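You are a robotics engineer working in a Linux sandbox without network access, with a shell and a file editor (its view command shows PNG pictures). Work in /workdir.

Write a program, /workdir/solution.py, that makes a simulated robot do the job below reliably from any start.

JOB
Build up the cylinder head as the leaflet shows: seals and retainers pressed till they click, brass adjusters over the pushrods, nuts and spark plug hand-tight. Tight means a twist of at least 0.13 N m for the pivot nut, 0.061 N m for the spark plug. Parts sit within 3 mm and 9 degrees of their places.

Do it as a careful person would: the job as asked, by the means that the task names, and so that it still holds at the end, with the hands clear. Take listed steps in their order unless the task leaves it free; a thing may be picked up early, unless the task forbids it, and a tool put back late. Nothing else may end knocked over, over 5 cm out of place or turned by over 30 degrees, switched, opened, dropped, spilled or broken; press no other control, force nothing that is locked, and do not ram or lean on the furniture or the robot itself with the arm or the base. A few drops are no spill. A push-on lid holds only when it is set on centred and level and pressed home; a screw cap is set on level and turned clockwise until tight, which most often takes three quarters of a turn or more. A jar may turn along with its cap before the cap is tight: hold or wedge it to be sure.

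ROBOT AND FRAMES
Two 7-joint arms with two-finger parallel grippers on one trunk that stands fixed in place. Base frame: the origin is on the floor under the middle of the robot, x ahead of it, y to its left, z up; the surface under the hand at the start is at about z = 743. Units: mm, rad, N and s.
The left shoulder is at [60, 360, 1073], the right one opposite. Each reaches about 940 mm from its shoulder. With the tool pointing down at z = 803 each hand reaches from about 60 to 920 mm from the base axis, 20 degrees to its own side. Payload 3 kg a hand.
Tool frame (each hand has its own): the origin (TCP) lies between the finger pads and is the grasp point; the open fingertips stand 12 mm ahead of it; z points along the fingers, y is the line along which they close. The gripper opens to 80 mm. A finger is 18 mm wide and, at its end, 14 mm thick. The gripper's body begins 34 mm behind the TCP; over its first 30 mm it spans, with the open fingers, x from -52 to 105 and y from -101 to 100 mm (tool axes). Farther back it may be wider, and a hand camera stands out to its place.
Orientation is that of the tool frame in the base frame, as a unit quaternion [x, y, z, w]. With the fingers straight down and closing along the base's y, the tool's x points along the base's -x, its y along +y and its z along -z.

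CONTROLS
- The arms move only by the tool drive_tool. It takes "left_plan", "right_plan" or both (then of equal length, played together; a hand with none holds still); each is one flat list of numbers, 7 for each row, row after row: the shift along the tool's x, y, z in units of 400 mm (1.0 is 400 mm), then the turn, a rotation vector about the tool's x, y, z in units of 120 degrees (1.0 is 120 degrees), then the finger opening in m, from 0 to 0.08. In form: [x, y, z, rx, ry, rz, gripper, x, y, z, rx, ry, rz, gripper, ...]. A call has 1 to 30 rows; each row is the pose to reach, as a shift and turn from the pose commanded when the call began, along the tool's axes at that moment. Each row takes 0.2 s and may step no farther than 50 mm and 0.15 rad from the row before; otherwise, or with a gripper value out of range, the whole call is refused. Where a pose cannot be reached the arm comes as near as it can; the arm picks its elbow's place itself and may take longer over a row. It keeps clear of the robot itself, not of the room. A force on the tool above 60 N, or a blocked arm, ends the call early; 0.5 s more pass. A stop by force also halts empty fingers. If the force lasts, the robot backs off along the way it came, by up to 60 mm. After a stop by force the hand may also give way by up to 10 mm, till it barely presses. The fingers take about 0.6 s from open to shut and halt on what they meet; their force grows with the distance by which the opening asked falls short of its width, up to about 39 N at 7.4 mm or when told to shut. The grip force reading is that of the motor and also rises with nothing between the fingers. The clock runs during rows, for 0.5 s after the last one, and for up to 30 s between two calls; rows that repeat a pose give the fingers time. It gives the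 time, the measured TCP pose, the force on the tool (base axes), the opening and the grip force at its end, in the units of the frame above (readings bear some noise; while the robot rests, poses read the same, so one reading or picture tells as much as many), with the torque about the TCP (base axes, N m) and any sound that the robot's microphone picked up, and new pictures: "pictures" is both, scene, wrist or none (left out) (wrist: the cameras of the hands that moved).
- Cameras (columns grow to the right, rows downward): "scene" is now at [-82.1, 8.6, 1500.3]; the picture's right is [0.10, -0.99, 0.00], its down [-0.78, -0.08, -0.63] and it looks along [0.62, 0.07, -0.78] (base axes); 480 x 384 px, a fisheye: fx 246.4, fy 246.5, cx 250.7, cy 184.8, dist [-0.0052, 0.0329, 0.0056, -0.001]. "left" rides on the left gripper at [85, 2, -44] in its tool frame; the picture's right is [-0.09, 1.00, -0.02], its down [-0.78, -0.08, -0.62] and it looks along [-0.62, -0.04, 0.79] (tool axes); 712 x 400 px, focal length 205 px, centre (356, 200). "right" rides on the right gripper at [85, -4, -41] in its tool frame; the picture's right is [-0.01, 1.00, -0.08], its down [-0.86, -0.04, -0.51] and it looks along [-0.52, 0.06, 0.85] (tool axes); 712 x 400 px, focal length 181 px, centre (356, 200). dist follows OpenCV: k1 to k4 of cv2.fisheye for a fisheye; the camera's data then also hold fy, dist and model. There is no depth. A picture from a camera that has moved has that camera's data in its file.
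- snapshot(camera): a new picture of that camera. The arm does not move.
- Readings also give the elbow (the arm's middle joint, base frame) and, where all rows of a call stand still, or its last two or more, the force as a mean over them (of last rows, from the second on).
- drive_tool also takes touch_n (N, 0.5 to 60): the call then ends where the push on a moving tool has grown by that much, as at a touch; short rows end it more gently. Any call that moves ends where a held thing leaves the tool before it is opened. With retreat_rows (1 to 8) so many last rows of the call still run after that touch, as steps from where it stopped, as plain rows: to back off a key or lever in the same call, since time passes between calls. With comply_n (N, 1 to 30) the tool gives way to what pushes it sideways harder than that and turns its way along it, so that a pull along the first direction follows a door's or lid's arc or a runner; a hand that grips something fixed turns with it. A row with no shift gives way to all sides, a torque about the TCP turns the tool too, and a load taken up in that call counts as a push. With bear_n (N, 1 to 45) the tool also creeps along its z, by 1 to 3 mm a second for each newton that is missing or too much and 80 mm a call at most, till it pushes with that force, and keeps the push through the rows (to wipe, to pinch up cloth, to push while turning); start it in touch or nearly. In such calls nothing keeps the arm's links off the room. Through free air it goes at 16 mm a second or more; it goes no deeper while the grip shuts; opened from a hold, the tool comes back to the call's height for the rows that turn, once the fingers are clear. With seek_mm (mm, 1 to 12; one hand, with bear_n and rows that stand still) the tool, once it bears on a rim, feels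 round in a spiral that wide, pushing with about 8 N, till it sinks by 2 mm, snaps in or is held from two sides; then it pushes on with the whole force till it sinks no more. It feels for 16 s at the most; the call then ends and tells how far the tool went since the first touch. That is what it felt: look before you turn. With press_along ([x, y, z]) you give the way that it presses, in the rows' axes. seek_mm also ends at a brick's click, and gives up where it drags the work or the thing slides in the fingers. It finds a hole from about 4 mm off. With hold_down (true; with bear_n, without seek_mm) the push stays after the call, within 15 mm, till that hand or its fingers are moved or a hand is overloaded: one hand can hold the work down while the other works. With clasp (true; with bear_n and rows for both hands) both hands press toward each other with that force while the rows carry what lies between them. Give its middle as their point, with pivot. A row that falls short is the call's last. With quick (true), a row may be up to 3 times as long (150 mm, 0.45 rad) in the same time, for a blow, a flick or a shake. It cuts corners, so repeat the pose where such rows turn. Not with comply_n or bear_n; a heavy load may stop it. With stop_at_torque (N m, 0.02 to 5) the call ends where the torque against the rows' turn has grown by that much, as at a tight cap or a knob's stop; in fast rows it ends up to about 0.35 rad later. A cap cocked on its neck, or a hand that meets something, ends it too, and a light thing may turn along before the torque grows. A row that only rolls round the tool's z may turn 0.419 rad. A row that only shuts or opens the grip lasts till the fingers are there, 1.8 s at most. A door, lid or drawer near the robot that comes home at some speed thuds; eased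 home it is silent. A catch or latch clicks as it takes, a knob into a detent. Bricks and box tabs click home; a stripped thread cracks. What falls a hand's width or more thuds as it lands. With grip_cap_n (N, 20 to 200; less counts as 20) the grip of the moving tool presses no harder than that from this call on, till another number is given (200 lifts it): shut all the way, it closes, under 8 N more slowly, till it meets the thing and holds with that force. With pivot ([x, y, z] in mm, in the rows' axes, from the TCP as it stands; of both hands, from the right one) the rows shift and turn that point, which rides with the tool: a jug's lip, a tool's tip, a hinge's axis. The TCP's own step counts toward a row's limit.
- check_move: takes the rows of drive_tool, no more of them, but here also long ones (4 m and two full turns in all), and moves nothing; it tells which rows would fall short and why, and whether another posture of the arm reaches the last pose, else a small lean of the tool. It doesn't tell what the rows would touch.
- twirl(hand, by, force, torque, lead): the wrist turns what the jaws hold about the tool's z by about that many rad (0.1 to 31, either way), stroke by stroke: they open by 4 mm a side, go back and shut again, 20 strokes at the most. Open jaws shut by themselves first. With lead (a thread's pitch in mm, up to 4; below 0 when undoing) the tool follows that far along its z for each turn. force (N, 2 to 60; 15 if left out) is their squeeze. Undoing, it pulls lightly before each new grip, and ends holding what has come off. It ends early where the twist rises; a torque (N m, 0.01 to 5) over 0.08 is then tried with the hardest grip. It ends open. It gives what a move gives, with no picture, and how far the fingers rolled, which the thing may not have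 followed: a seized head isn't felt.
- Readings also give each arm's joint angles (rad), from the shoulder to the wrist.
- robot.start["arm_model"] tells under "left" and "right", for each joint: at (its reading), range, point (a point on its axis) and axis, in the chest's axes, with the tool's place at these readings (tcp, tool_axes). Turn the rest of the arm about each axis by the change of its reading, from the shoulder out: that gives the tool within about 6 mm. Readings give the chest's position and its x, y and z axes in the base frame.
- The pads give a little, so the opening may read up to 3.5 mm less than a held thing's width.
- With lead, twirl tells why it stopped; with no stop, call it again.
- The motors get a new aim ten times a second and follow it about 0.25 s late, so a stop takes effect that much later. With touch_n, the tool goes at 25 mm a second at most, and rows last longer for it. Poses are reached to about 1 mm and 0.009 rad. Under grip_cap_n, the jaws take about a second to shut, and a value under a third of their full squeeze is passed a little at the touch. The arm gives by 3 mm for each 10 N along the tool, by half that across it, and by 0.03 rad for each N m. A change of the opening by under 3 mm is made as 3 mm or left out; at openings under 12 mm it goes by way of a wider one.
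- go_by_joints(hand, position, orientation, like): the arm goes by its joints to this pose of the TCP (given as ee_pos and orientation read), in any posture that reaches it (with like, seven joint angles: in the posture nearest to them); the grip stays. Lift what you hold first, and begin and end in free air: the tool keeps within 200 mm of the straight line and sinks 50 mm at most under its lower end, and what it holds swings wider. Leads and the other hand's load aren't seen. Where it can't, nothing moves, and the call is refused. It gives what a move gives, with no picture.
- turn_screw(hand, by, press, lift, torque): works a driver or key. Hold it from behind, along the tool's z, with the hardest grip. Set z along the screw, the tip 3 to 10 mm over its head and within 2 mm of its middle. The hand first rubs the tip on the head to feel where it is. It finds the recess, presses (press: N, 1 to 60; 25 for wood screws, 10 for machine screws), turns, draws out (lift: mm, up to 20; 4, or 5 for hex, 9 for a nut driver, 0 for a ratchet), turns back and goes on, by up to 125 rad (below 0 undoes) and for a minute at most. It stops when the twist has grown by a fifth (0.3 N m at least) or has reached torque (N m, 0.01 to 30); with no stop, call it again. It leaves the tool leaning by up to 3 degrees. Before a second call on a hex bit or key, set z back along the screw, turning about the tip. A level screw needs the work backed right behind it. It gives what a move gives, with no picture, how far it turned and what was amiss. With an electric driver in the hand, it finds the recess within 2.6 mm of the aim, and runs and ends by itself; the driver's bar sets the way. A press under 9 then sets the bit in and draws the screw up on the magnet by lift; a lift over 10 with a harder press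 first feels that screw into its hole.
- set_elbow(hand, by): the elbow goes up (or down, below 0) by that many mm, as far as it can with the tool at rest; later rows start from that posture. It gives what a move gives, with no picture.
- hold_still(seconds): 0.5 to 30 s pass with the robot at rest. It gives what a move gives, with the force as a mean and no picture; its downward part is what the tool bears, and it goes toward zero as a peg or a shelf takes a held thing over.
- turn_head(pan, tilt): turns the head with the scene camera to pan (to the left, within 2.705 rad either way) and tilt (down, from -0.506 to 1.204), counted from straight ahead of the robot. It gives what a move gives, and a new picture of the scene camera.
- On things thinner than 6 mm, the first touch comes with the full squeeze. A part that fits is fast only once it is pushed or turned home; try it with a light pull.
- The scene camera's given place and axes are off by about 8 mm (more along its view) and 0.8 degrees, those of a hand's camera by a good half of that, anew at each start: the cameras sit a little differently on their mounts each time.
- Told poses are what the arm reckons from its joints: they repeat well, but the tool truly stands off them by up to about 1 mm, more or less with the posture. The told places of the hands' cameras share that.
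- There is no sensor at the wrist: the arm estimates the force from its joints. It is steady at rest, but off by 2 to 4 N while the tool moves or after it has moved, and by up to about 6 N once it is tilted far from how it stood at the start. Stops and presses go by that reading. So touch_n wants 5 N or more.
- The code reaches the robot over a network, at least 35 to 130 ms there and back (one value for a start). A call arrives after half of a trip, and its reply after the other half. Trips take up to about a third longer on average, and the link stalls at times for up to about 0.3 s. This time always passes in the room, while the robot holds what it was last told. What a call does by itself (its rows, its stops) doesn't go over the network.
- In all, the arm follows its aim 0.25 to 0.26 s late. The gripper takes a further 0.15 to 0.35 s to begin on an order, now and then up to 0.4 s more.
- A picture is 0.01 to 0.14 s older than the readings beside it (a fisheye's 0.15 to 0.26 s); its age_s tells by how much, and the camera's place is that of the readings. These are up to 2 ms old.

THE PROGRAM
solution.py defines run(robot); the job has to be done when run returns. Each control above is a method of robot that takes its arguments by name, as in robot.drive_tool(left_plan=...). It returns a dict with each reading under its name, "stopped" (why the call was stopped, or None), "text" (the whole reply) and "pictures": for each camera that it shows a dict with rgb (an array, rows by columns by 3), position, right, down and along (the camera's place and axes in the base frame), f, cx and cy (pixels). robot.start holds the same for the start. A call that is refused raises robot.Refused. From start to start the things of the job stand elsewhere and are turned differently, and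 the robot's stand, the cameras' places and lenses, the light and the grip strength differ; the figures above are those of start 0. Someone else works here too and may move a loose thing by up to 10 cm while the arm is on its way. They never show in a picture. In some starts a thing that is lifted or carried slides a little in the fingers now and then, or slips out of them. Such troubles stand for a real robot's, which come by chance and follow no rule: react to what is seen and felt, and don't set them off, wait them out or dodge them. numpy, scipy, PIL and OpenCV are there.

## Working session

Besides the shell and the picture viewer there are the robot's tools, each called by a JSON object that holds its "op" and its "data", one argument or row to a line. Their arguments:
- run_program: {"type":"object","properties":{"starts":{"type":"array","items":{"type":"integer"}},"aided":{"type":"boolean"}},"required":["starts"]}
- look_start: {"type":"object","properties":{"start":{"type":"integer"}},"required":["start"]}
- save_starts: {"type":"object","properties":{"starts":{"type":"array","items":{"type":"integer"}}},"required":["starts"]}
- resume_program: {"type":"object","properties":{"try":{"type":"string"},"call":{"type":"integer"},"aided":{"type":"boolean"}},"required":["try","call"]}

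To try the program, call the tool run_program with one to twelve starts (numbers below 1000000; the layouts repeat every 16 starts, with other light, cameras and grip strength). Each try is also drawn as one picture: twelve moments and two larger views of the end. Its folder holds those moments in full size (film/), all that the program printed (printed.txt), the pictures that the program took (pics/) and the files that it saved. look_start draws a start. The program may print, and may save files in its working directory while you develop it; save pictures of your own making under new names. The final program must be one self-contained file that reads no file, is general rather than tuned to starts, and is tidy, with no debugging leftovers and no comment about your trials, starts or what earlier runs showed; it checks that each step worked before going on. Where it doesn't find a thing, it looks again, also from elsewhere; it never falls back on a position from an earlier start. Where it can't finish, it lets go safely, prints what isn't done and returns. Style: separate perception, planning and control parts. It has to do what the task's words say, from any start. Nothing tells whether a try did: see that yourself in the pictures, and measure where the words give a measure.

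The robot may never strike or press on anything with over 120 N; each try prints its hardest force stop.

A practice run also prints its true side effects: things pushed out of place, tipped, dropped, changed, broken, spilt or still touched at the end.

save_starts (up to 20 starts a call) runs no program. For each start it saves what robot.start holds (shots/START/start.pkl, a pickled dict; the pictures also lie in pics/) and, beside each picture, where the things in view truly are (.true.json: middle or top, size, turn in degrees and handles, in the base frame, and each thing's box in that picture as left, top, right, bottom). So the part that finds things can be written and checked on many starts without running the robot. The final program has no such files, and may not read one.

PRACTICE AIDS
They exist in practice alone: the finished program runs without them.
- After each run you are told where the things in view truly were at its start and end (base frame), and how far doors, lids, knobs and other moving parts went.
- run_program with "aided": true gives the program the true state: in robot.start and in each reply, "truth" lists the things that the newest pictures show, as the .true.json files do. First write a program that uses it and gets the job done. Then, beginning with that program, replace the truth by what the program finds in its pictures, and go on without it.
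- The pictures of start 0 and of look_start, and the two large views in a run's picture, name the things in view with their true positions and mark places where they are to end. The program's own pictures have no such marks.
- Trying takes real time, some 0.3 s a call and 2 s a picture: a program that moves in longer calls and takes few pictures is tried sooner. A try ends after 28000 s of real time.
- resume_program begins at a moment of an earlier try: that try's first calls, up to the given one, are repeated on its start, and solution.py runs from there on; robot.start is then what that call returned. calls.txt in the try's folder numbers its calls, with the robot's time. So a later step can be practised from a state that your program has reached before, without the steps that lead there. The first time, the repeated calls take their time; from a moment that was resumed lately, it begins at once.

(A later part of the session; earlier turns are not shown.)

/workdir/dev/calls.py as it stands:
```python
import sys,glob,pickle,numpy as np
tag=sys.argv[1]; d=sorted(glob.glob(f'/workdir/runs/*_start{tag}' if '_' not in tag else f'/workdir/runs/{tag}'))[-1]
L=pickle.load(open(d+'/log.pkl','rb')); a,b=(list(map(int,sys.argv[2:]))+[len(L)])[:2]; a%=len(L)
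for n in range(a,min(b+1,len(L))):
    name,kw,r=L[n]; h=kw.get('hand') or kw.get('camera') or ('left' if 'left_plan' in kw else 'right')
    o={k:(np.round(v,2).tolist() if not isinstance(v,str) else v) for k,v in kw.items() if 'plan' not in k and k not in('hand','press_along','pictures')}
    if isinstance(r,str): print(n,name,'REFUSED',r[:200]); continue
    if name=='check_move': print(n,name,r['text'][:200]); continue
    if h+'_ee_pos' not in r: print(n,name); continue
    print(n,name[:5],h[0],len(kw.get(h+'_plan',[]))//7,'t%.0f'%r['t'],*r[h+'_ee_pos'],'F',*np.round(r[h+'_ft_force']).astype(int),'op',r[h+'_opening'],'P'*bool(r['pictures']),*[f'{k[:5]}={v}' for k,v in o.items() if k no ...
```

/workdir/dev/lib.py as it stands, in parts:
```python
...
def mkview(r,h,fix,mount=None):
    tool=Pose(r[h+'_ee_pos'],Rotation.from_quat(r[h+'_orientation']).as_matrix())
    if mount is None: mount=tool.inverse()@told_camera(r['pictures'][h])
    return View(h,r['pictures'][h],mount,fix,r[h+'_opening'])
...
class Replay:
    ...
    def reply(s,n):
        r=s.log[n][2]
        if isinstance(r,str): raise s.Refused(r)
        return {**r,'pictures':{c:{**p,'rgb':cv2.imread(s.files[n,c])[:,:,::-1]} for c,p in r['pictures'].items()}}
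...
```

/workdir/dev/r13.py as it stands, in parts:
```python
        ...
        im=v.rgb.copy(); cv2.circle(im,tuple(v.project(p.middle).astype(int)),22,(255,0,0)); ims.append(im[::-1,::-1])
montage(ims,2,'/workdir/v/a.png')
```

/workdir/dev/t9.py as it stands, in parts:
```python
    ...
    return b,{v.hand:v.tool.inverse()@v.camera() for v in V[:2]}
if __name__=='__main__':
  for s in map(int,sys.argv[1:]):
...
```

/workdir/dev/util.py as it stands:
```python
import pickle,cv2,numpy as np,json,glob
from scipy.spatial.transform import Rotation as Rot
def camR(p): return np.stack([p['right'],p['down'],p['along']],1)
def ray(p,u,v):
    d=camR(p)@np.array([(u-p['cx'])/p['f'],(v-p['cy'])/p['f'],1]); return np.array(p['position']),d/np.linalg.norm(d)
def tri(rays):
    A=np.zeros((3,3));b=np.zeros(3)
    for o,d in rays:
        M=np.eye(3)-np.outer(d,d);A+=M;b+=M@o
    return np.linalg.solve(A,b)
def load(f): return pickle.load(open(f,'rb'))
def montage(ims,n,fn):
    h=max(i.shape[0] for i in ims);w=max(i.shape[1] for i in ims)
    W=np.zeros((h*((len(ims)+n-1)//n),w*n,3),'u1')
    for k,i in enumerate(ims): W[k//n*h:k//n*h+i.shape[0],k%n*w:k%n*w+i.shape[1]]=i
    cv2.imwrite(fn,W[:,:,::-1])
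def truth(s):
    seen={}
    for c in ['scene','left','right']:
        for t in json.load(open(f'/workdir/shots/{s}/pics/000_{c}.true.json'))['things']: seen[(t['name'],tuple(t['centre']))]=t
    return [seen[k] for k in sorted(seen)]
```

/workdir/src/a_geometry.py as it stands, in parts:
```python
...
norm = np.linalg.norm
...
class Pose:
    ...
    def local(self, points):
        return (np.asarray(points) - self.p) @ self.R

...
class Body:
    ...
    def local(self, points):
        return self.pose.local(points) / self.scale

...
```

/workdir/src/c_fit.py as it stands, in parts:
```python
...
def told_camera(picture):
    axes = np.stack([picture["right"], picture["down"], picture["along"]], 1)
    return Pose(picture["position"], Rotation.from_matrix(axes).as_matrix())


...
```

{"op": "run_program", "data": {
  "starts": [81,83,85,87,88,89,91,92,94,95],
  "aided": true
}}

```text
start 81: the program ran to its end; ended at 495 s after 225 calls; force stops 0; side effects: none; picture: runs/019_start81/film.png
truly, at the start (base frame, mm): valve spring middle [364.0, 186.0, 749.0], turned -50.0 degrees; pushrod middle [546.0, -192.0, 786.0], turned 92.0 degrees; rocker arm middle [320.0, -147.0, 745.0], turned -171.0 degrees; valve spring middle [600.0, -12.0, 749.0], turned 30.0 degrees; pushrod middle [549.0, -244.0, 786.0], turned 92.0 degrees; rocker arm middle [283.0, 262.0, 745.0], turned -103.0 degrees; stem seal middle [471.0, -244.0, 741.0], turned 67.0 degrees; spring retainer middle [436.0, 257.0, 740.0], turned -80.0 degrees; pivot nut middle [469.0, -137.0, 742.0], turned -84.0 degrees; stem seal middle [500.0, 224.0, 741.0], turned 12.0 degrees; spring retainer middle [610.0, 69.0, 740.0], turned 47.0 degrees; pivot nut middle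 [707.0, 264.0, 742.0], turned 54.0 degrees; spark plug middle [623.0, -350.0, 746.0], turned -177.0 degrees; leaflet middle [740.0, -11.0, 859.0], turned -87.0 degrees
truly, at the end (base frame, mm): valve spring middle [472.0, 2.0, 834.0], turned -45.0 degrees; pushrod middle [523.0, 50.0, 815.0], turned 96.0 degrees; rocker arm middle [320.0, -147.0, 745.0], turned -171.0 degrees; valve spring middle [470.0, 47.0, 834.0], turned 170.0 degrees; pushrod middle [592.0, -122.0, 738.0], turned 173.0 degrees; rocker arm middle [283.0, 262.0, 745.0], turned -103.0 degrees; spring retainer middle [469.0, 47.0, 853.0], turned -80.0 degrees; pivot nut middle [469.0, -137.0, 742.0], turned -84.0 degrees; spring retainer middle [471.0, 2.0, 853.0], turned 51.0 degrees; pivot nut middle [707.0, 264.0, 742.0], turned 54.0 degrees; spark plug middle [623.0, -350.0, 746.0], turned -177.0 degrees
DROP 5 seal: the seal slipped out of the fingers; trying again
DROP 9 spring: the spring slipped out of the fingers; trying again
DROP 5 retainer: the retainer slipped out of the fingers; trying again
retainer: the pushrod slipped out of the fingers; trying again
Stopped: a pushrod lies where the hands cannot get at it
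Not done: pushrod, rocker, rocker, nut, nut, plug

start 83: the program ran to its end; ended at 1249 s after 349 calls; force stops 0; side effects: none; picture: runs/019_start83/film.png
truly, at the start (base frame, mm): valve spring middle [431.0, 25.0, 751.0], turned 43.0 degrees; pushrod middle [661.0, -319.0, 785.0], turned 86.0 degrees; rocker arm middle [449.0, -228.0, 747.0], turned -71.0 degrees; valve spring middle [602.0, 173.0, 751.0], turned -129.0 degrees; pushrod middle [658.0, -367.0, 785.0], turned 86.0 degrees; rocker arm middle [571.0, -440.0, 747.0], turned 58.0 degrees; stem seal middle [540.0, -293.0, 744.0], turned -17.0 degrees; spring retainer middle [465.0, 123.0, 742.0], turned 35.0 degrees; pivot nut middle [712.0, 8.0, 745.0], turned -126.0 degrees; stem seal middle [530.0, -38.0, 744.0], turned 169.0 degrees; spring retainer middle [573.0, -285.0, 742.0], turned -44.0 degrees; pivot nut middle [650.0, 146.0, 745.0], turned -71.0 degrees; spark plug middle [516.0, -405.0, 748.0], turned 1.0 degrees; leaflet middle [864.0, -157.0, 864.0], turned -90.0 degrees
truly, at the end (base frame, mm): valve spring middle [613.0, -72.0, 830.0], turned 43.0 degrees; pushrod middle [663.0, -76.0, 812.0], turned 80.0 degrees; rocker arm middle [637.0, -74.0, 862.0], turned -94.0 degrees; valve spring middle [610.0, -114.0, 830.0], turned -130.0 degrees; pushrod middle [660.0, -118.0, 812.0], turned 82.0 degrees; rocker arm middle [634.0, -117.0, 862.0], turned -95.0 degrees; spring retainer middle [610.0, -114.0, 847.0], turned 36.0 degrees; pivot nut middle [638.0, -74.0, 870.0], turned 28.0 degrees; spring retainer middle [613.0, -72.0, 847.0], turned -54.0 degrees; pivot nut middle [635.0, -116.0, 870.0], turned 66.0 degrees; spark plug middle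 [631.0, -168.0, 838.0], turned 129.0 degrees
DROP 5 seal: the seal slipped out of the fingers; trying again
DROP 5 spring: the spring slipped out of the fingers; trying again
DROP 8 retainer: the retainer slipped out of the fingers; trying again
DROP 6 rocker: the rocker slipped out of the fingers; trying again
DROP 4 nut: the nut slipped out of the fingers; trying again
DROP 6 plug: the plug slipped out of the fingers; trying again
The cylinder head is built up.

start 85: the program ran to its end; ended at 378 s after 151 calls; force stops 0; side effects: none; picture: runs/019_start85/film.png
truly, at the start (base frame, mm): valve spring middle [543.0, -18.0, 750.0], turned 2.0 degrees; pushrod middle [706.0, -357.0, 784.0], turned 83.0 degrees; rocker arm middle [621.0, -346.0, 746.0], turned 66.0 degrees; valve spring middle [669.0, 123.0, 750.0], turned -71.0 degrees; pushrod middle [700.0, -405.0, 784.0], turned 83.0 degrees; rocker arm middle [502.0, -159.0, 746.0], turned 2.0 degrees; stem seal middle [547.0, -143.0, 742.0], turned 122.0 degrees; spring retainer middle [606.0, -283.0, 741.0], turned -19.0 degrees; pivot nut middle [647.0, -422.0, 743.0], turned 94.0 degrees; stem seal middle [577.0, 28.0, 742.0], turned 177.0 degrees; pivot nut middle [557.0, -272.0, 743.0], turned 111.0 degrees; spark plug middle [670.0, -246.0, 765.0], turned -44.0 degrees
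truly, at the end (base frame, mm): 
DROP 5 seal: the seal slipped out of the fingers; trying again
DROP 9 spring: the spring slipped out of the fingers; trying again
spring: the spring is not where it was; trying again
DROP 4 retainer: the retainer slipped out of the fingers; trying again
DROP 6 retainer: the pushrod slipped out of the fingers; trying again
~~~~^^
  File "solution.py", line 1989, in recover
    self.crew.search(self.missing(), near)
    ~~~~~~~~~~~~~~~~^^^^^^^^^^^^^^^^^^^^^^
  File "solution.py", line 1924, in search
    found = find_parts(views, bench, kinds, near, (170, 170), tumbled=True)
  File "solution.py", line 1045, in find_parts
    rods = find_standing_rods(views, bench, bench.rack.pose.p, (45, 120))
  File "solution.py", line 967, in find_standing_rods
    traces = [Trace(view, stem, 8, [bench.head]) for view in views]
              ~~~~~^^^^^^^^^^^^^^^^^^^^^^^^^^^^^
  File "solution.py", line 446, in __init__
    points, tangents = body.outline(eye, max(step, 0.9))
                       ~~~~~~~~~~~~^^^^^^^^^^^^^^^^^^^^^
  File "solution.py", line 238, in outline
    points, tangents = (np.concatenate(part) for part in zip(*lines))
    ^^^^^^^^^^^^^^^^
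ValueError: not enough values to unpack (expected 2, got 0)

start 87: the program ran to its end; ended at 682 s after 294 calls; force stops 0; side effects: none; picture: runs/019_start87/film.png
truly, at the start (base frame, mm): valve spring middle [509.0, 83.0, 752.0], turned -84.0 degrees; pushrod middle [635.0, -382.0, 788.0], turned 81.0 degrees; rocker arm middle [560.0, 165.0, 747.0], turned 166.0 degrees; valve spring middle [635.0, -38.0, 752.0], turned -13.0 degrees; pushrod middle [627.0, -432.0, 788.0], turned 81.0 degrees; rocker arm middle [701.0, -12.0, 747.0], turned 102.0 degrees; stem seal middle [488.0, -224.0, 743.0], turned -131.0 degrees; spring retainer middle [504.0, 183.0, 742.0], turned 164.0 degrees; pivot nut middle [529.0, -326.0, 744.0], turned -165.0 degrees; stem seal middle [826.0, 44.0, 743.0], turned 133.0 degrees; spring retainer middle [694.0, -400.0, 742.0], turned -60.0 degrees; pivot nut middle [454.0, 142.0, 744.0], turned 100.0 degrees; spark plug middle [586.0, -448.0, 748.0], turned 67.0 degrees
truly, at the end (base frame, mm): valve spring middle [599.0, -176.0, 835.0], turned -84.0 degrees; pushrod middle [649.0, -156.0, 828.0], turned -154.0 degrees; rocker arm middle [560.0, 165.0, 747.0], turned 166.0 degrees; valve spring middle [605.0, -133.0, 835.0], turned 52.0 degrees; pushrod middle [657.0, -140.0, 816.0], turned 83.0 degrees; rocker arm middle [701.0, -12.0, 747.0], turned 102.0 degrees; spring retainer middle [598.0, -176.0, 853.0], turned 164.0 degrees; pivot nut middle [529.0, -326.0, 744.0], turned -165.0 degrees; spring retainer middle [605.0, -132.0, 853.0], turned -72.0 degrees; pivot nut middle [454.0, 142.0, 744.0], turned 100.0 degrees; spark plug middle [586.0, -448.0, 748.0], turned 67.0 degrees
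DROP 8 seal: the seal slipped out of the fingers; trying again
seal: the seal slipped out of the fingers; trying again
seal: the grip missed; trying again
seal: the seal is not where it was; trying again
seal: the seal lies another way; trying again
DROP 4 spring: the spring slipped out of the fingers; trying again
DROP 6 retainer: the retainer slipped out of the fingers; trying again
pushrod: the pushrod slipped out of the fingers; trying again
pushrod: the pushrod is not where it was; trying again
Stopped: a pushrod lies where the hands cannot get at it
Not done: pushrod, rocker, rocker, nut, nut, plug

start 88: the program ran to its end; ended at 1170 s after 418 calls; force stops 0; side effects: none; picture: runs/019_start88/film.png
truly, at the start (base frame, mm): valve spring middle [679.0, 241.0, 750.0], turned -150.0 degrees; pushrod middle [769.0, -224.0, 784.0], turned 91.0 degrees; rocker arm middle [570.0, 185.0, 746.0], turned -14.0 degrees; valve spring middle [542.0, 294.0, 750.0], turned -80.0 degrees; pushrod middle [770.0, -272.0, 784.0], turned 91.0 degrees; rocker arm middle [580.0, -298.0, 746.0], turned -150.0 degrees; stem seal middle [607.0, -211.0, 742.0], turned -115.0 degrees; spring retainer middle [515.0, 78.0, 741.0], turned -88.0 degrees; pivot nut middle [581.0, -63.0, 743.0], turned 30.0 degrees; spring retainer middle [877.0, 277.0, 741.0], turned 174.0 degrees; pivot nut middle [623.0, 216.0, 743.0], turned -104.0 degrees; spark plug middle [692.0, -264.0, 747.0], turned -163.0 degrees
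truly, at the end (base frame, mm): valve spring middle [699.0, 18.0, 829.0], turned -149.0 degrees; pushrod middle [749.0, -24.0, 811.0], turned 93.0 degrees; rocker arm middle [724.0, -23.0, 860.0], turned -89.0 degrees; valve spring middle [699.0, -24.0, 829.0], turned 60.0 degrees; pushrod middle [748.0, 19.0, 811.0], turned 92.0 degrees; rocker arm middle [724.0, 18.0, 860.0], turned -88.0 degrees; stem seal middle [700.0, -24.0, 825.0], turned -113.0 degrees; spring retainer middle [700.0, -24.0, 846.0], turned -88.0 degrees; pivot nut middle [725.0, -23.0, 869.0], turned -56.0 degrees; spring retainer middle [699.0, 18.0, 846.0], turned 174.0 degrees; pivot nut middle [724.0, 19.0, 869.0], turned 177.0 degrees; spark plug middle [604.0, -246.0, 747.0], turned 108.0 degrees; leaflet middle [974.0, -45.0, 868.0], turned -93.0 degrees
DROP 9 seal: the seal slipped out of the fingers; trying again
seal: the seal is not where it was; trying again
seal: the seal lies another way; trying again
DROP 6 spring: the spring slipped out of the fingers; trying again
spring: the spring lies another way; trying again
spring: the fingers met something; trying again
DROP 4 retainer: the retainer slipped out of the fingers; trying again
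DROP 6 rocker: the rocker slipped out of the fingers; trying again
DROP 4 nut: the nut slipped out of the fingers; trying again
DROP 6 plug: the plug slipped out of the fingers; trying again
plug: a move fell short (None); trying again
plug: a move fell short (None); trying again
plug: a move fell short (None); trying again
plug: a move fell short (None); trying again
plug: a move fell short (None); trying again
plug: a move fell short (None); trying again
plug: a move fell short (None); trying again
plug: a move fell short (None); trying again
plug: a move fell short (None); trying again
plug: a move fell short (None); trying again
plug: a move fell short (None); trying again
plug: a move fell short (None); trying again
plug: a move fell short (None); trying again
plug: a move fell short (None); trying again
plug: a move fell short (None); trying again
Stopped: the plug could not be fitted
Not done: plug

start 89: the program ran to its end; ended at 687 s after 458 calls; force stops 2, the hardest at 60 N; side effects: none; picture: runs/019_start89/film.png
truly, at the start (base frame, mm): valve spring middle [438.0, 129.0, 746.0], turned -169.0 degrees; pushrod middle [674.0, -56.0, 780.0], turned 92.0 degrees; rocker arm middle [424.0, 361.0, 742.0], turned 176.0 degrees; valve spring middle [395.0, 213.0, 746.0], turned 61.0 degrees; pushrod middle [703.0, -125.0, 780.0], turned 104.0 degrees; rocker arm middle [565.0, -117.0, 742.0], turned 43.0 degrees; stem seal middle [424.0, 67.0, 739.0], turned -8.0 degrees; spring retainer middle [745.0, -38.0, 738.0], turned -103.0 degrees; pivot nut middle [368.0, 152.0, 740.0], turned 64.0 degrees; stem seal middle [469.0, 479.0, 739.0], turned -58.0 degrees; spring retainer middle [449.0, 8.0, 738.0], turned 160.0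 degrees; spark plug middle [490.0, -116.0, 744.0], turned -34.0 degrees; leaflet middle [846.0, 91.0, 859.0], turned -77.0 degrees
truly, at the end (base frame, mm): 
DROP 5 seal: the seal slipped out of the fingers; trying again
spring: the spring is not where it was; trying again
DROP 6 spring: the spring slipped out of the fingers; trying again
DROP 6 retainer: the retainer slipped out of the fingers; trying again
Stopped: the retainer could not be fitted
Not done: retainer, pushrod, pushrod, rocker, rocker, nut, nut, plug

start 91: the program ran to its end; ended at 396 s after 172 calls; force stops 0; side effects: none; picture: runs/019_start91/film.png
truly, at the start (base frame, mm): valve spring middle [538.0, 556.0, 749.0], turned 17.0 degrees; pushrod middle [723.0, 7.0, 786.0], turned 100.0 degrees; rocker arm middle [678.0, -43.0, 745.0], turned -157.0 degrees; valve spring middle [577.0, 323.0, 749.0], turned -177.0 degrees; pushrod middle [740.0, -68.0, 786.0], turned 100.0 degrees; rocker arm middle [511.0, 85.0, 745.0], turned 64.0 degrees; stem seal middle [456.0, 507.0, 741.0], turned 72.0 degrees; spring retainer middle [525.0, 408.0, 740.0], turned 169.0 degrees; pivot nut middle [675.0, 328.0, 742.0], turned -15.0 degrees; stem seal middle [496.0, -40.0, 741.0], turned -102.0 degrees; spring retainer middle [546.0, -62.0, 740.0], turned -117.0 degrees; pivot nut middle [498.0, 212.0, 742.0], turned 137.0 degrees; spark plug middle [837.0, -96.0, 746.0], turned 81.0 degrees
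truly, at the end (base frame, mm): valve spring middle [631.0, 166.0, 835.0], turned 23.0 degrees; pushrod middle [676.0, 220.0, 815.0], turned 99.0 degrees; rocker arm middle [678.0, -43.0, 745.0], turned -157.0 degrees; valve spring middle [624.0, 211.0, 835.0], turned -131.0 degrees; pushrod middle [755.0, -54.0, 772.0], turned -151.0 degrees; rocker arm middle [511.0, 85.0, 745.0], turned 64.0 degrees; spring retainer middle [624.0, 211.0, 854.0], turned 173.0 degrees; pivot nut middle [675.0, 328.0, 742.0], turned -15.0 degrees; spring retainer middle [632.0, 166.0, 854.0], turned -117.0 degrees; pivot nut middle [498.0, 212.0, 742.0], turned 137.0 degrees; spark plug middle [837.0, -96.0, 746.0], turned 81.0 degrees; top tool cabinet drawer middle [80.0, -777.0, 848.0], slid to 0.0 (shut 0.0, open 375.0)
truly, parts that move: top tool cabinet drawer slides from 0 (shut) to 375 (open) mm: 0 at the start, 0 to 0 on the way, 0 at the end
DROP 5 seal: the seal slipped out of the fingers; trying again
DROP 5 spring: the spring slipped out of the fingers; trying again
DROP 9 retainer: the retainer slipped out of the fingers; trying again
the retainer has slid in the fingers
DROP 6 pushrod: the pushrod slipped out of the fingers; trying again
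Stopped: a pushrod lies where the hands cannot get at it
Not done: pushrod, rocker, rocker, nut, nut, plug

start 92: the program ran to its end; ended at 227 s after 198 calls; force stops 0; side effects: none; picture: runs/019_start92/film.png
truly, at the start (base frame, mm): valve spring middle [567.0, 314.0, 747.0], turned 8.0 degrees; pushrod middle [778.0, -191.0, 784.0], turned 86.0 degrees; rocker arm middle [599.0, 3.0, 742.0], turned -74.0 degrees; valve spring middle [549.0, 115.0, 747.0], turned -170.0 degrees; pushrod middle [774.0, -243.0, 784.0], turned 86.0 degrees; rocker arm middle [626.0, -221.0, 742.0], turned -86.0 degrees; stem seal middle [719.0, 263.0, 738.0], turned 167.0 degrees; spring retainer middle [533.0, -258.0, 737.0], turned -56.0 degrees; pivot nut middle [600.0, 123.0, 739.0], turned 150.0 degrees; stem seal middle [594.0, 211.0, 738.0], turned -60.0 degrees; spring retainer middle [792.0, 403.0, 737.0], turned 117.0 degrees; pivot nut middle [783.0, -377.0, 739.0], turned 36.0 degrees; spark plug middle [518.0, -132.0, 743.0], turned -178.0 degrees
truly, at the end (base frame, mm): 
FLIP
Stopped: a seal lies where the hands cannot get at it
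Not done: seal, spring, spring, retainer, retainer, pushrod, pushrod, rocker, rocker, nut, nut, plug

start 94: the program ran to its end; ended at 1335 s after 371 calls; force stops 0; side effects: none; picture: runs/019_start94/film.png
truly, at the start (base frame, mm): valve spring middle [389.0, -141.0, 761.0], turned 105.0 degrees; pushrod middle [592.0, -333.0, 799.0], turned 78.0 degrees; rocker arm middle [522.0, 241.0, 757.0], turned 119.0 degrees; valve spring middle [470.0, 96.0, 761.0], turned -150.0 degrees; pushrod middle [576.0, -411.0, 799.0], turned 80.0 degrees; rocker arm middle [417.0, -265.0, 757.0], turned -90.0 degrees; stem seal middle [666.0, -323.0, 753.0], turned -69.0 degrees; spring retainer middle [573.0, 17.0, 752.0], turned 104.0 degrees; pivot nut middle [450.0, -459.0, 754.0], turned -50.0 degrees; stem seal middle [434.0, -108.0, 753.0], turned -27.0 degrees; spring retainer middle [582.0, 94.0, 752.0], turned 24.0 degrees; pivot nut middle [459.0, 209.0, 754.0], turned -73.0 degrees; spark plug middle [645.0, -454.0, 758.0], turned -146.0 degrees
truly, at the end (base frame, mm): valve spring middle [552.0, -155.0, 848.0], turned -152.0 degrees; pushrod middle [606.0, -164.0, 829.0], turned 78.0 degrees; rocker arm middle [588.0, -114.0, 883.0], turned -101.0 degrees; valve spring middle [560.0, -109.0, 848.0], turned -146.0 degrees; rocker arm middle [578.0, -159.0, 883.0], turned -100.0 degrees; spring retainer middle [560.0, -109.0, 867.0], turned 154.0 degrees; pivot nut middle [579.0, -159.0, 892.0], turned 16.0 degrees; spring retainer middle [552.0, -155.0, 867.0], turned 25.0 degrees; pivot nut middle [587.0, -114.0, 892.0], turned -43.0 degrees; spark plug middle [569.0, -216.0, 857.0], turned -168.0 degrees
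DROP 8 seal: the seal slipped out of the fingers; trying again
DROP 9 spring: the spring slipped out of the fingers; trying again
DROP 7 retainer: the retainer slipped out of the fingers; trying again
DROP 4 rocker: the rocker slipped out of the fingers; trying again
the rocker has slid in the fingers
DROP 6 nut: the nut slipped out of the fingers; trying again
DROP 5 plug: the plug slipped out of the fingers; trying again
The cylinder head is built up.

start 95: the program ran to its end; ended at 418 s after 276 calls; force stops 0; side effects: none; picture: runs/019_start95/film.png
truly, at the start (base frame, mm): valve spring middle [449.0, -63.0, 757.0], turned -173.0 degrees; pushrod middle [641.0, -304.0, 791.0], turned 88.0 degrees; rocker arm middle [453.0, -138.0, 753.0], turned 79.0 degrees; valve spring middle [522.0, 91.0, 757.0], turned -81.0 degrees; pushrod middle [639.0, -352.0, 791.0], turned 88.0 degrees; rocker arm middle [668.0, 57.0, 753.0], turned -156.0 degrees; stem seal middle [410.0, 195.0, 750.0], turned -35.0 degrees; spring retainer middle [471.0, 291.0, 749.0], turned 172.0 degrees; pivot nut middle [395.0, 85.0, 751.0], turned 161.0 degrees; stem seal middle [496.0, -406.0, 750.0], turned 116.0 degrees; spring retainer middle [435.0, -189.0, 749.0], turned 86.0 degrees; pivot nut middle [556.0, 139.0, 751.0], turned -17.0 degrees; spark plug middle [450.0, -367.0, 754.0], turned -169.0 degrees
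truly, at the end (base frame, mm): valve spring middle [449.0, -63.0, 757.0], turned -173.0 degrees; pushrod middle [641.0, -304.0, 791.0], turned 88.0 degrees; rocker arm middle [453.0, -138.0, 753.0], turned 79.0 degrees; valve spring middle [522.0, 91.0, 757.0], turned -81.0 degrees; pushrod middle [639.0, -352.0, 791.0], turned 88.0 degrees; rocker arm middle [668.0, 57.0, 753.0], turned -156.0 degrees; stem seal middle [584.0, -59.0, 832.0], turned -35.0 degrees; spring retainer middle [471.0, 291.0, 749.0], turned 172.0 degrees; pivot nut middle [395.0, 85.0, 751.0], turned 161.0 degrees; stem seal middle [583.0, -100.0, 831.0], turned 122.0 degrees; spring retainer middle [435.0, -189.0, 749.0], turned 86.0 degrees; pivot nut middle [556.0, 139.0, 751.0], turned -17.0 degrees; spark plug middle [539.0, -325.0, 754.0], turned -168.0 degrees
FLIP
seal: the seal lies another way; trying again
Stopped: the seal could not be fitted
Not done: seal, spring, spring, retainer, retainer, pushrod, pushrod, rocker, rocker, nut, nut, plug
```

```bash
cd /workdir/dev && echo 95; python3 calls.py 95 44 110 | grep -v "check_move\|set_e\|snapshot" | cut -c1-110 | head -52; echo 92; python3 calls.py 92 40 | cut -c1-190 | awk 'NR<14 || NR%25==0'
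```

```text
95
44 drive r 14 t110 493.3 -406.1 762.7 F 0 1 -1 op 29.9 P   
45 drive r 2 t112 493.4 -406.1 762.8 F 1 1 -1 op 10.7 P   
46 drive r 29 t118 451.5 15.3 780.1 F -1 1 2 op 10.7    
47 drive r 11 t121 450.5 15.7 760.0 F 0 0 0 op 10.7  TOUCH  
48 drive r 2 t122 450.5 15.7 760.0 F 0 0 0 op 21.6    
49 drive r 4 t124 450.6 15.4 799.1 F -1 2 0 op 21.6    
51 drive r 10 t128 450.6 5.8 807.9 F 2 1 -2 op 29.6 P   
53 drive r 2 t131 449.5 10.1 807.6 F 0 0 -1 op 29.6 P   
54 drive r 14 t134 450.2 10.0 758.0 F 1 0 0 op 29.6 P   
55 drive r 2 t136 450.2 10.0 758.0 F 1 0 0 op 12.0 P   
56 drive r 22 t141 449.9 4.9 778.4 F 1 1 -1 op 11.7    
57 drive r 11 t144 450.4 4.6 757.9 F 0 -1 1 op 11.7  TOUCH  
58 drive r 2 t145 450.4 4.6 757.9 F 0 -1 1 op 22.9    
59 drive r 4 t146 450.4 4.4 801.9 F 0 1 0 op 22.9    
61 drive r 7 t149 450.0 4.8 810.2 F 1 -1 0 op 29.9 P   
64 drive r 14 t154 449.7 2.9 760.2 F 0 1 0 op 29.9 P   
65 drive r 2 t155 449.6 2.9 760.2 F 0 1 0 op 10.7 P   
66 drive r 28 t162 450.2 13.3 779.6 F -1 0 0 op 10.7    
67 drive r 11 t164 451.0 13.3 759.7 F -1 2 2 op 10.7  TOUCH  
68 drive r 2 t166 451.0 13.3 759.7 F -1 2 2 op 21.6    
69 drive r 4 t167 450.5 12.5 798.5 F 1 2 0 op 21.6    
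71 drive r 19 t172 451.1 5.7 811.1 F 0 0 -1 op 29.6 P   
72 drive r 15 t176 449.9 10.0 760.8 F 1 1 0 op 29.6 P   
73 drive r 2 t177 450.0 10.0 760.9 F 1 0 0 op 10.7 P   
74 drive r 18 t182 581.5 -100.5 896.3 F 0 2 0 op 10.7    
75 drive r 6 t183 581.5 -100.3 881.5 F -1 0 1 op 10.7 P   
76 drive r 3 t184 581.4 -100.3 879.4 F 0 0 1 op 10.7    
77 drive r 15 t188 582.1 -100.2 842.7 F 0 0 4 op 10.7    
78 drive r 1 t189 582.1 -100.2 842.7 F 0 1 -1 op 10.7    
79 drive r 2 t190 582.1 -100.2 842.6 F 2 0 -1 op 19.5    
80 drive r 5 t192 581.8 -100.5 903.5 F 0 1 -2 op 19.5    
81 drive r 3 t193 581.9 -100.2 903.8 F 1 0 1 op 49.7 P   
82 drive r 5 t195 582.0 -100.3 879.3 F 1 1 0 op 16.6 P   
83 drive r 9 t197 582.2 -100.3 852.2 F -1 2 0 op 16.6    
84 drive r 2 t199 582.1 -100.3 852.3 F -1 2 0 op 9.1    
85 drive r 4 t200 582.1 -100.3 848.9 F -1 0 0 op 9.1  TOUCH  
86 drive r 1 t201 582.2 -100.3 848.8 F -3 -1 6 op 9.1    
87 drive r 1 t202 582.2 -100.3 848.8 F -6 -2 13 op 9.1    
88 drive r 1 t203 582.2 -100.3 848.7 F -5 -3 18 op 9.1    
89 drive r 1 t204 582.2 -100.3 848.7 F -7 -3 24 op 9.1    
90 drive r 1 t204 582.2 -100.3 848.7 F -7 -4 30 op 9.1    
91 drive r 1 t205 582.2 -100.4 848.6 F -7 -6 35 op 9.1    
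92 drive r 1 t206 582.2 -100.4 848.6 F -9 -5 41 op 9.1    
93 drive r 1 t207 582.1 -100.4 848.6 F -8 -3 46 op 9.1    
94 drive r 1 t208 582.1 -100.4 848.6 F -7 -4 48 op 9.1    
95 drive r 1 t208 582.1 -100.4 848.6 F -7 -2 51 op 9.1    
96 drive r 3 t210 581.9 -100.6 848.9 F -1 -1 1 op 9.1    
97 drive r 5 t211 582.0 -100.4 903.8 F 0 1 -1 op 9.1    
98 drive r 3 t213 581.9 -100.5 903.6 F 1 1 -1 op 49.9 P   
99 drive r 5 t215 581.7 -100.8 879.0 F 0 1 0 op 16.9 P   
100 drive r 9 t217 582.4 -100.2 852.5 F 1 0 0 op 16.9    
101 drive r 2 t218 582.3 -100.4 852.6 F 0 0 1 op 8.1    
92
40 drive l 3 t126 729.1 55.9 905.2 F 0 1 0 op 50.0 P   
41 drive l 5 t128 728.1 55.7 877.0 F -1 2 -2 op 18.0 P   
42 drive l 9 t131 727.9 55.1 850.1 F -1 -1 0 op 18.0    
43 drive l 2 t132 727.9 55.1 850.1 F -1 -1 0 op 10.1    
44 drive l 4 t133 728.0 55.2 848.6 F 1 1 1 op 10.1  TOUCH  
45 drive l 1 t134 728.4 54.9 848.5 F 0 2 5 op 10.1    
46 drive l 1 t135 728.5 55.0 848.5 F -2 1 9 op 10.1    
47 drive l 1 t135 728.6 54.9 848.4 F -2 2 13 op 10.1    
48 drive l 1 t136 729.0 54.7 848.4 F -2 3 18 op 10.1    
49 drive l 1 t137 729.3 54.8 848.3 F -3 3 23 op 10.1    
50 drive l 1 t138 729.5 54.8 848.2 F -3 4 28 op 10.1    
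51 drive l 1 t138 729.7 54.7 848.2 F -5 4 32 op 10.1    
52 drive l 1 t139 729.8 54.7 848.1 F -4 4 36 op 10.1    
64 drive l 11 t166 555.8 206.5 747.2 F 0 -1 0 op 11.9  TOUCH  
89 check_move left hand would fall short: row 9, 10 (row 9: joint 7 at its end (1 is at the shoulder); short by 40.0 mm and 1.623 rad; another posture of the arm reaches the last pose)
114 check_move left hand would fall short: row 4, 5, 6, 7, 8 (row 4: joint 5, 6 at its end (1 is at the shoulder); short by 2.0 mm and 0.576 rad; another posture of the arm reaches the last 
139 check_move left hand would fall short: row 4, 5, 6, 7, 8 (row 4: joint 5, 6 at its end (1 is at the shoulder); short by 3.0 mm and 0.611 rad; another posture of the arm reaches the last 
164 check_move left hand would fall short: row 7, 8 (row 7: joint 5, 6 at its end (1 is at the shoulder); short by 2.0 mm and 0.541 rad; another posture of the arm reaches the last pose)
189 check_move left hand would fall short: row 5, 6, 7, 8, 9 (row 5: joint 5, 6 at its end (1 is at the shoulder); short by 2.0 mm and 0.454 rad; another posture of the arm reaches the last 
```

```bash
cd /workdir/dev && echo 88; python3 calls.py 88 355 | cut -c1-150 | head -32; echo 89;  python3 calls.py 89 175 | grep -v "check_move\|set_e\|snapshot" | cut -c1-120 | head -60
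```

```text
88
355 drive l 14 t703 724.2 19.0 913.6 F 2 -1 -1 op 25.6 P   
356 drive l 9 t705 723.2 18.6 885.3 F 2 0 1 op 25.6    
357 twirl l 0 t758 723.9 18.9 882.7 F 3 1 1 op 22.6  by=12.57 torqu=0.21   12.566
358 drive l 2 t759 723.6 19.0 885.9 F 2 1 -2 op 22.6    
359 twirl l 0 t812 723.8 19.1 884.5 F 1 1 1 op 21.5  by=12.57 torqu=0.21   12.566
360 drive l 1 t813 724.1 19.0 885.7 F 1 1 0 op 21.5    
361 twirl l 0 t866 723.9 18.5 884.1 F 0 0 1 op 21.3  by=12.57 torqu=0.21   12.566
362 drive l 1 t867 723.9 19.5 883.9 F 0 0 1 op 21.3    
363 twirl l 0 t882 724.1 19.2 883.7 F 1 0 -2 op 21.5  by=12.57 torqu=0.21 the twist at the wrist rose to the torque asked for  1.117
364 twirl l 0 t895 724.3 19.2 883.6 F 2 1 1 op 21.5  by=1.5 torqu=0.29 the twist at the wrist rose to the torque asked for  0.035
365 drive l 2 t896 724.6 18.9 898.4 F 2 1 0 op 21.5    
366 drive l 3 t897 724.5 19.1 906.2 F 0 1 0 op 50.4 P   
367 set_e l 0 t898 724.0 19.0 905.5 F 0 1 0 op 50.4  by=250   
368 snapshot
369 check_move every row is in reach
370 drive l 29 t906 605.0 -49.7 802.8 F 1 0 0 op 31.4 P   
371 drive l 14 t910 604.6 -48.9 752.6 F 2 1 1 op 31.4 P   
372 drive l 2 t911 604.6 -48.9 752.8 F 2 1 1 op 12.7 P   
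373 drive l 14 t915 726.3 -23.1 907.1 F -2 0 0 op 12.7    
374 drive l 6 t917 726.5 -22.6 893.3 F 1 1 2 op 12.7 P   
375 drive l 3 t918 726.6 -23.8 891.3 F 1 0 2 op 12.7    
376 drive l 6 t920 726.3 -23.6 887.9 F 1 2 1 op 12.7  TOUCH  
377 drive l 8 t924 725.9 -23.3 883.9 F 1 0 1 op 12.7  bear_=9 seek_=3 it sank and bears again, or is held from two sides  
378 drive l 3 t926 725.9 -23.3 883.9 F 1 0 1 op 12.7  TOUCH  
379 drive l 2 t927 725.9 -23.3 884.0 F 1 0 1 op 20.7    
380 drive l 3 t928 725.8 -23.2 900.6 F 1 2 0 op 20.7    
381 drive l 3 t930 725.0 -23.5 901.1 F 1 1 1 op 49.8 P   
382 drive l 14 t934 725.4 -23.3 913.7 F 0 0 0 op 25.6 P   
383 drive l 9 t936 724.9 -23.4 885.5 F 1 0 1 op 25.6    
384 twirl l 0 t989 724.7 -23.3 882.5 F 2 0 0 op 23.8  by=12.57 torqu=0.21   12.566
385 drive l 2 t990 724.9 -23.3 884.4 F 2 1 -1 op 23.8    
386 twirl l 0 t1044 724.6 -23.0 882.0 F 2 1 -1 op 21.7  by=12.57 torqu=0.21   12.566
89
175 drive r 9 t369 578.3 101.0 862.0 F 1 0 2 op 19.6    
176 drive r 2 t370 578.4 101.0 862.0 F 1 0 2 op 11.5    
177 drive r 4 t372 578.6 101.3 858.5 F 0 0 1 op 11.5  TOUCH  
178 drive r 1 t372 578.6 101.3 858.5 F -1 -2 6 op 11.5    
179 drive r 1 t373 578.6 101.4 858.5 F -3 -3 12 op 11.7    
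180 drive r 1 t374 578.6 101.3 858.4 F -3 -4 16 op 11.7    
181 drive r 1 t375 578.6 101.3 858.4 F -4 -4 22 op 11.7    
182 drive r 1 t376 578.5 101.2 858.4 F -4 -4 27 op 11.7    
183 drive r 1 t377 578.5 101.2 858.4 F -6 -6 32 op 11.7    
184 drive r 1 t378 578.4 101.2 858.3 F -5 -4 36 op 11.7    
185 drive r 1 t378 578.4 101.2 858.3 F -7 -6 42 op 11.7    
186 drive r 1 t379 578.3 101.2 858.3 F -7 -6 47 op 11.7    
187 drive r 1 t380 578.3 101.1 858.3 F -5 -5 48 op 11.7    
188 drive r 1 t381 578.3 101.1 858.3 F -2 -3 48 op 11.7    
189 drive r 1 t382 578.3 101.1 858.3 F -4 -4 52 op 11.7    
190 drive r 3 t383 577.8 101.0 858.8 F 1 1 2 op 11.5    
191 drive r 4 t384 578.8 101.4 894.3 F -1 0 -2 op 11.5    
192 drive r 3 t386 578.7 101.4 893.9 F -1 0 0 op 49.6 P   
193 drive r 4 t387 579.1 100.5 889.2 F 0 0 1 op 19.6 P   
194 drive r 9 t390 578.6 100.9 861.9 F 0 -1 1 op 19.6    
195 drive r 2 t391 578.5 101.0 862.1 F -1 -1 0 op 11.5    
196 drive r 4 t393 578.5 101.7 858.7 F 0 0 1 op 11.5  TOUCH  
197 drive r 1 t394 578.0 101.6 858.7 F 1 0 5 op 11.7    
198 drive r 1 t394 578.2 101.7 858.7 F -3 -3 11 op 11.7    
199 drive r 1 t395 578.2 101.7 858.6 F -2 -3 16 op 11.7    
200 drive r 1 t396 578.2 101.7 858.6 F -4 -3 21 op 11.7    
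201 drive r 1 t397 578.1 101.6 858.6 F -6 -5 27 op 11.7    
202 drive r 1 t398 578.1 101.6 858.6 F -5 -5 32 op 11.7    
203 drive r 1 t399 578.0 101.6 858.5 F -4 -6 36 op 11.7    
204 drive r 1 t400 578.0 101.5 858.5 F -7 -6 42 op 11.7    
205 drive r 1 t400 578.0 101.3 858.4 F -6 -6 47 op 11.7    
206 drive r 1 t401 578.0 101.3 858.4 F -4 -5 48 op 11.7    
207 drive r 1 t402 578.0 101.3 858.4 F -5 -4 51 op 11.7    
208 drive r 1 t403 578.0 101.3 858.4 F -2 -2 50 op 11.7    
209 drive r 1 t404 578.0 101.3 858.4 F -3 -3 52 op 11.7    
210 drive r 3 t405 577.6 101.2 858.6 F -2 1 2 op 11.5    
211 drive r 4 t406 578.0 101.4 893.6 F 1 -1 -2 op 11.5    
212 drive r 3 t408 578.4 100.3 893.9 F 1 0 -1 op 49.6 P   
213 drive r 4 t409 579.1 100.7 889.1 F 0 0 2 op 19.6 P   
214 drive r 9 t412 578.4 100.9 862.5 F 0 0 1 op 19.6    
215 drive r 2 t413 578.6 100.9 862.6 F 0 -1 0 op 11.5    
216 drive r 4 t415 578.9 101.3 858.5 F 0 0 0 op 11.5  TOUCH  
217 drive r 1 t416 578.8 101.2 858.4 F 1 0 4 op 11.5    
218 drive r 1 t416 578.8 101.3 858.4 F -4 -3 10 op 11.5    
219 drive r 1 t417 578.8 101.3 858.4 F -3 -4 15 op 11.5    
220 drive r 1 t418 578.8 101.2 858.4 F -4 -4 20 op 11.5    
221 drive r 1 t419 578.8 101.2 858.3 F -4 -4 25 op 11.5    
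222 drive r 1 t420 578.8 101.2 858.3 F -6 -5 30 op 11.5    
223 drive r 1 t421 578.7 101.2 858.3 F -4 -3 35 op 11.5    
224 drive r 1 t422 578.7 101.2 858.3 F -7 -5 41 op 11.5    
225 drive r 1 t422 578.7 101.2 858.3 F -6 -6 46 op 11.5    
226 drive r 1 t423 578.6 101.2 858.3 F -4 -3 48 op 11.5    
227 drive r 1 t424 578.6 101.2 858.3 F -5 -4 50 op 11.5    
228 drive r 1 t425 578.6 101.2 858.3 F -3 -3 51 op 11.5    
229 drive r 1 t426 578.6 101.2 858.3 F -4 -2 53 op 11.5    
230 drive r 3 t427 578.7 101.4 858.5 F 0 -1 4 op 11.5    
231 drive r 4 t428 578.7 100.8 894.3 F -1 -1 -2 op 11.5    
232 drive r 3 t430 578.6 101.0 894.2 F 0 -1 -2 op 49.6 P   
233 drive r 4 t431 578.5 101.1 888.9 F 0 -1 0 op 19.6 P   
234 drive r 9 t434 579.0 100.7 862.0 F 0 0 2 op 19.6    
```

```bash
cd /workdir/dev && cat > r14.py <<'EOF'
from lib import *
def crops(tag,name,rng,size=44,lim=6,near=75):
    R=Replay(tag); out=[]
    for n in rng:
        if n>=len(R.log): break
        r=R.log[n][2]
        if isinstance(r,str) or not r['pictures']: continue
        h=list(r['pictures'])[0]; p=R.reply(n)['pictures'][h]; cam=told_camera(p)
        for t in r.get('truth',[]):
            q=cam.local(t['centre'])
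            if t['name']==name and norm(q)<150:
                c=q[:2]/q[2]*p['f']+[p['cx'],p['cy']]; s=int(size*p['f']/q[2])
                im=cv2.resize(cv2.getRectSubPix(np.ascontiguousarray(p['rgb']),(s,s),tuple(c)),(200,200),interpolation=cv2.INTER_CUBIC)[::-1,::-1].copy()
                im=np.uint8(255*(im/255)**0.7); cv2.putText(im,f"{tag} {n} z{t['centre'][2]:.0f}",(3,16),0,.55,(255,0,0),1); out.append(im)
    return out[:lim]
if __name__=='__main__':
    montage(crops(95,'stem seal',range(15,82),26,21)+crops(89,'spring retainer',range(110,195),36,14),7,'/workdir/v/a.png')
EOF
python3 r14.py
```

```text
Traceback (most recent call last):
  File "/workdir/dev/r14.py", line 17, in <module>
    montage(crops(95,'stem seal',range(15,82),26,21)+crops(89,'spring retainer',range(110,195),36,14),7,'/workdir/v/a.png')
            ~~~~~^^^^^^^^^^^^^^^^^^^^^^^^^^^^^^^^^^^
  File "/workdir/dev/r14.py", line 13, in crops
    im=cv2.resize(cv2.getRectSubPix(np.ascontiguousarray(p['rgb']),(s,s),tuple(c)),(200,200),interpolation=cv2.INTER_CUBIC)[::-1,::-1].copy()
                  ~~~~~~~~~~~~~~~~~^^^^^^^^^^^^^^^^^^^^^^^^^^^^^^^^^^^^^^^^^^^^^^^
cv2.error: OpenCV(4.12.0) /io/opencv/modules/core/src/matrix.cpp:246: error: (-215:Assertion failed) s >= 0 in function 'setSize'
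```

View /workdir/v/a.png

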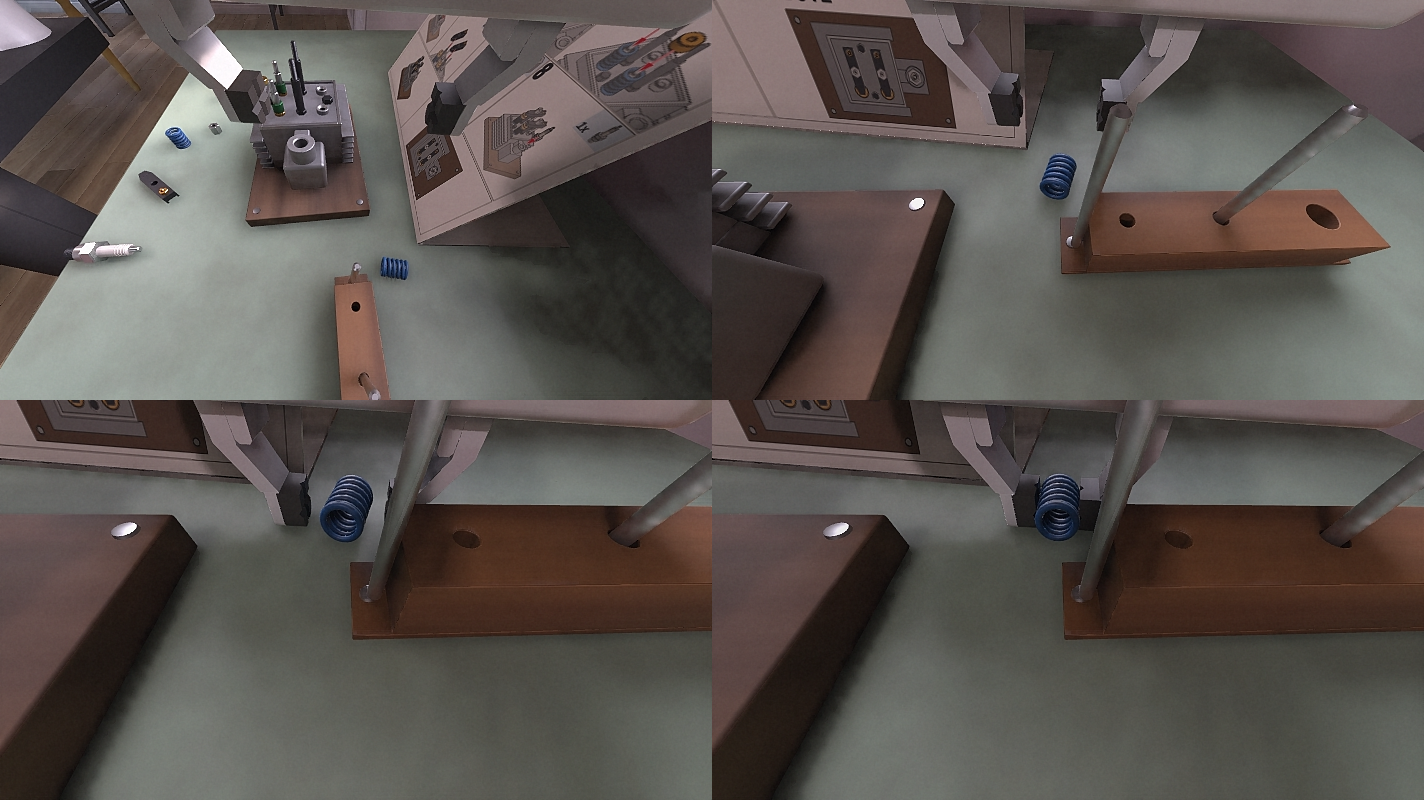

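```bash
cd /workdir/dev && sed -i 's/and norm(q)<150:/and norm(q)<150 and q[2]>60:/' r14.py && python3 r14.py
```

```text
(no output)
```

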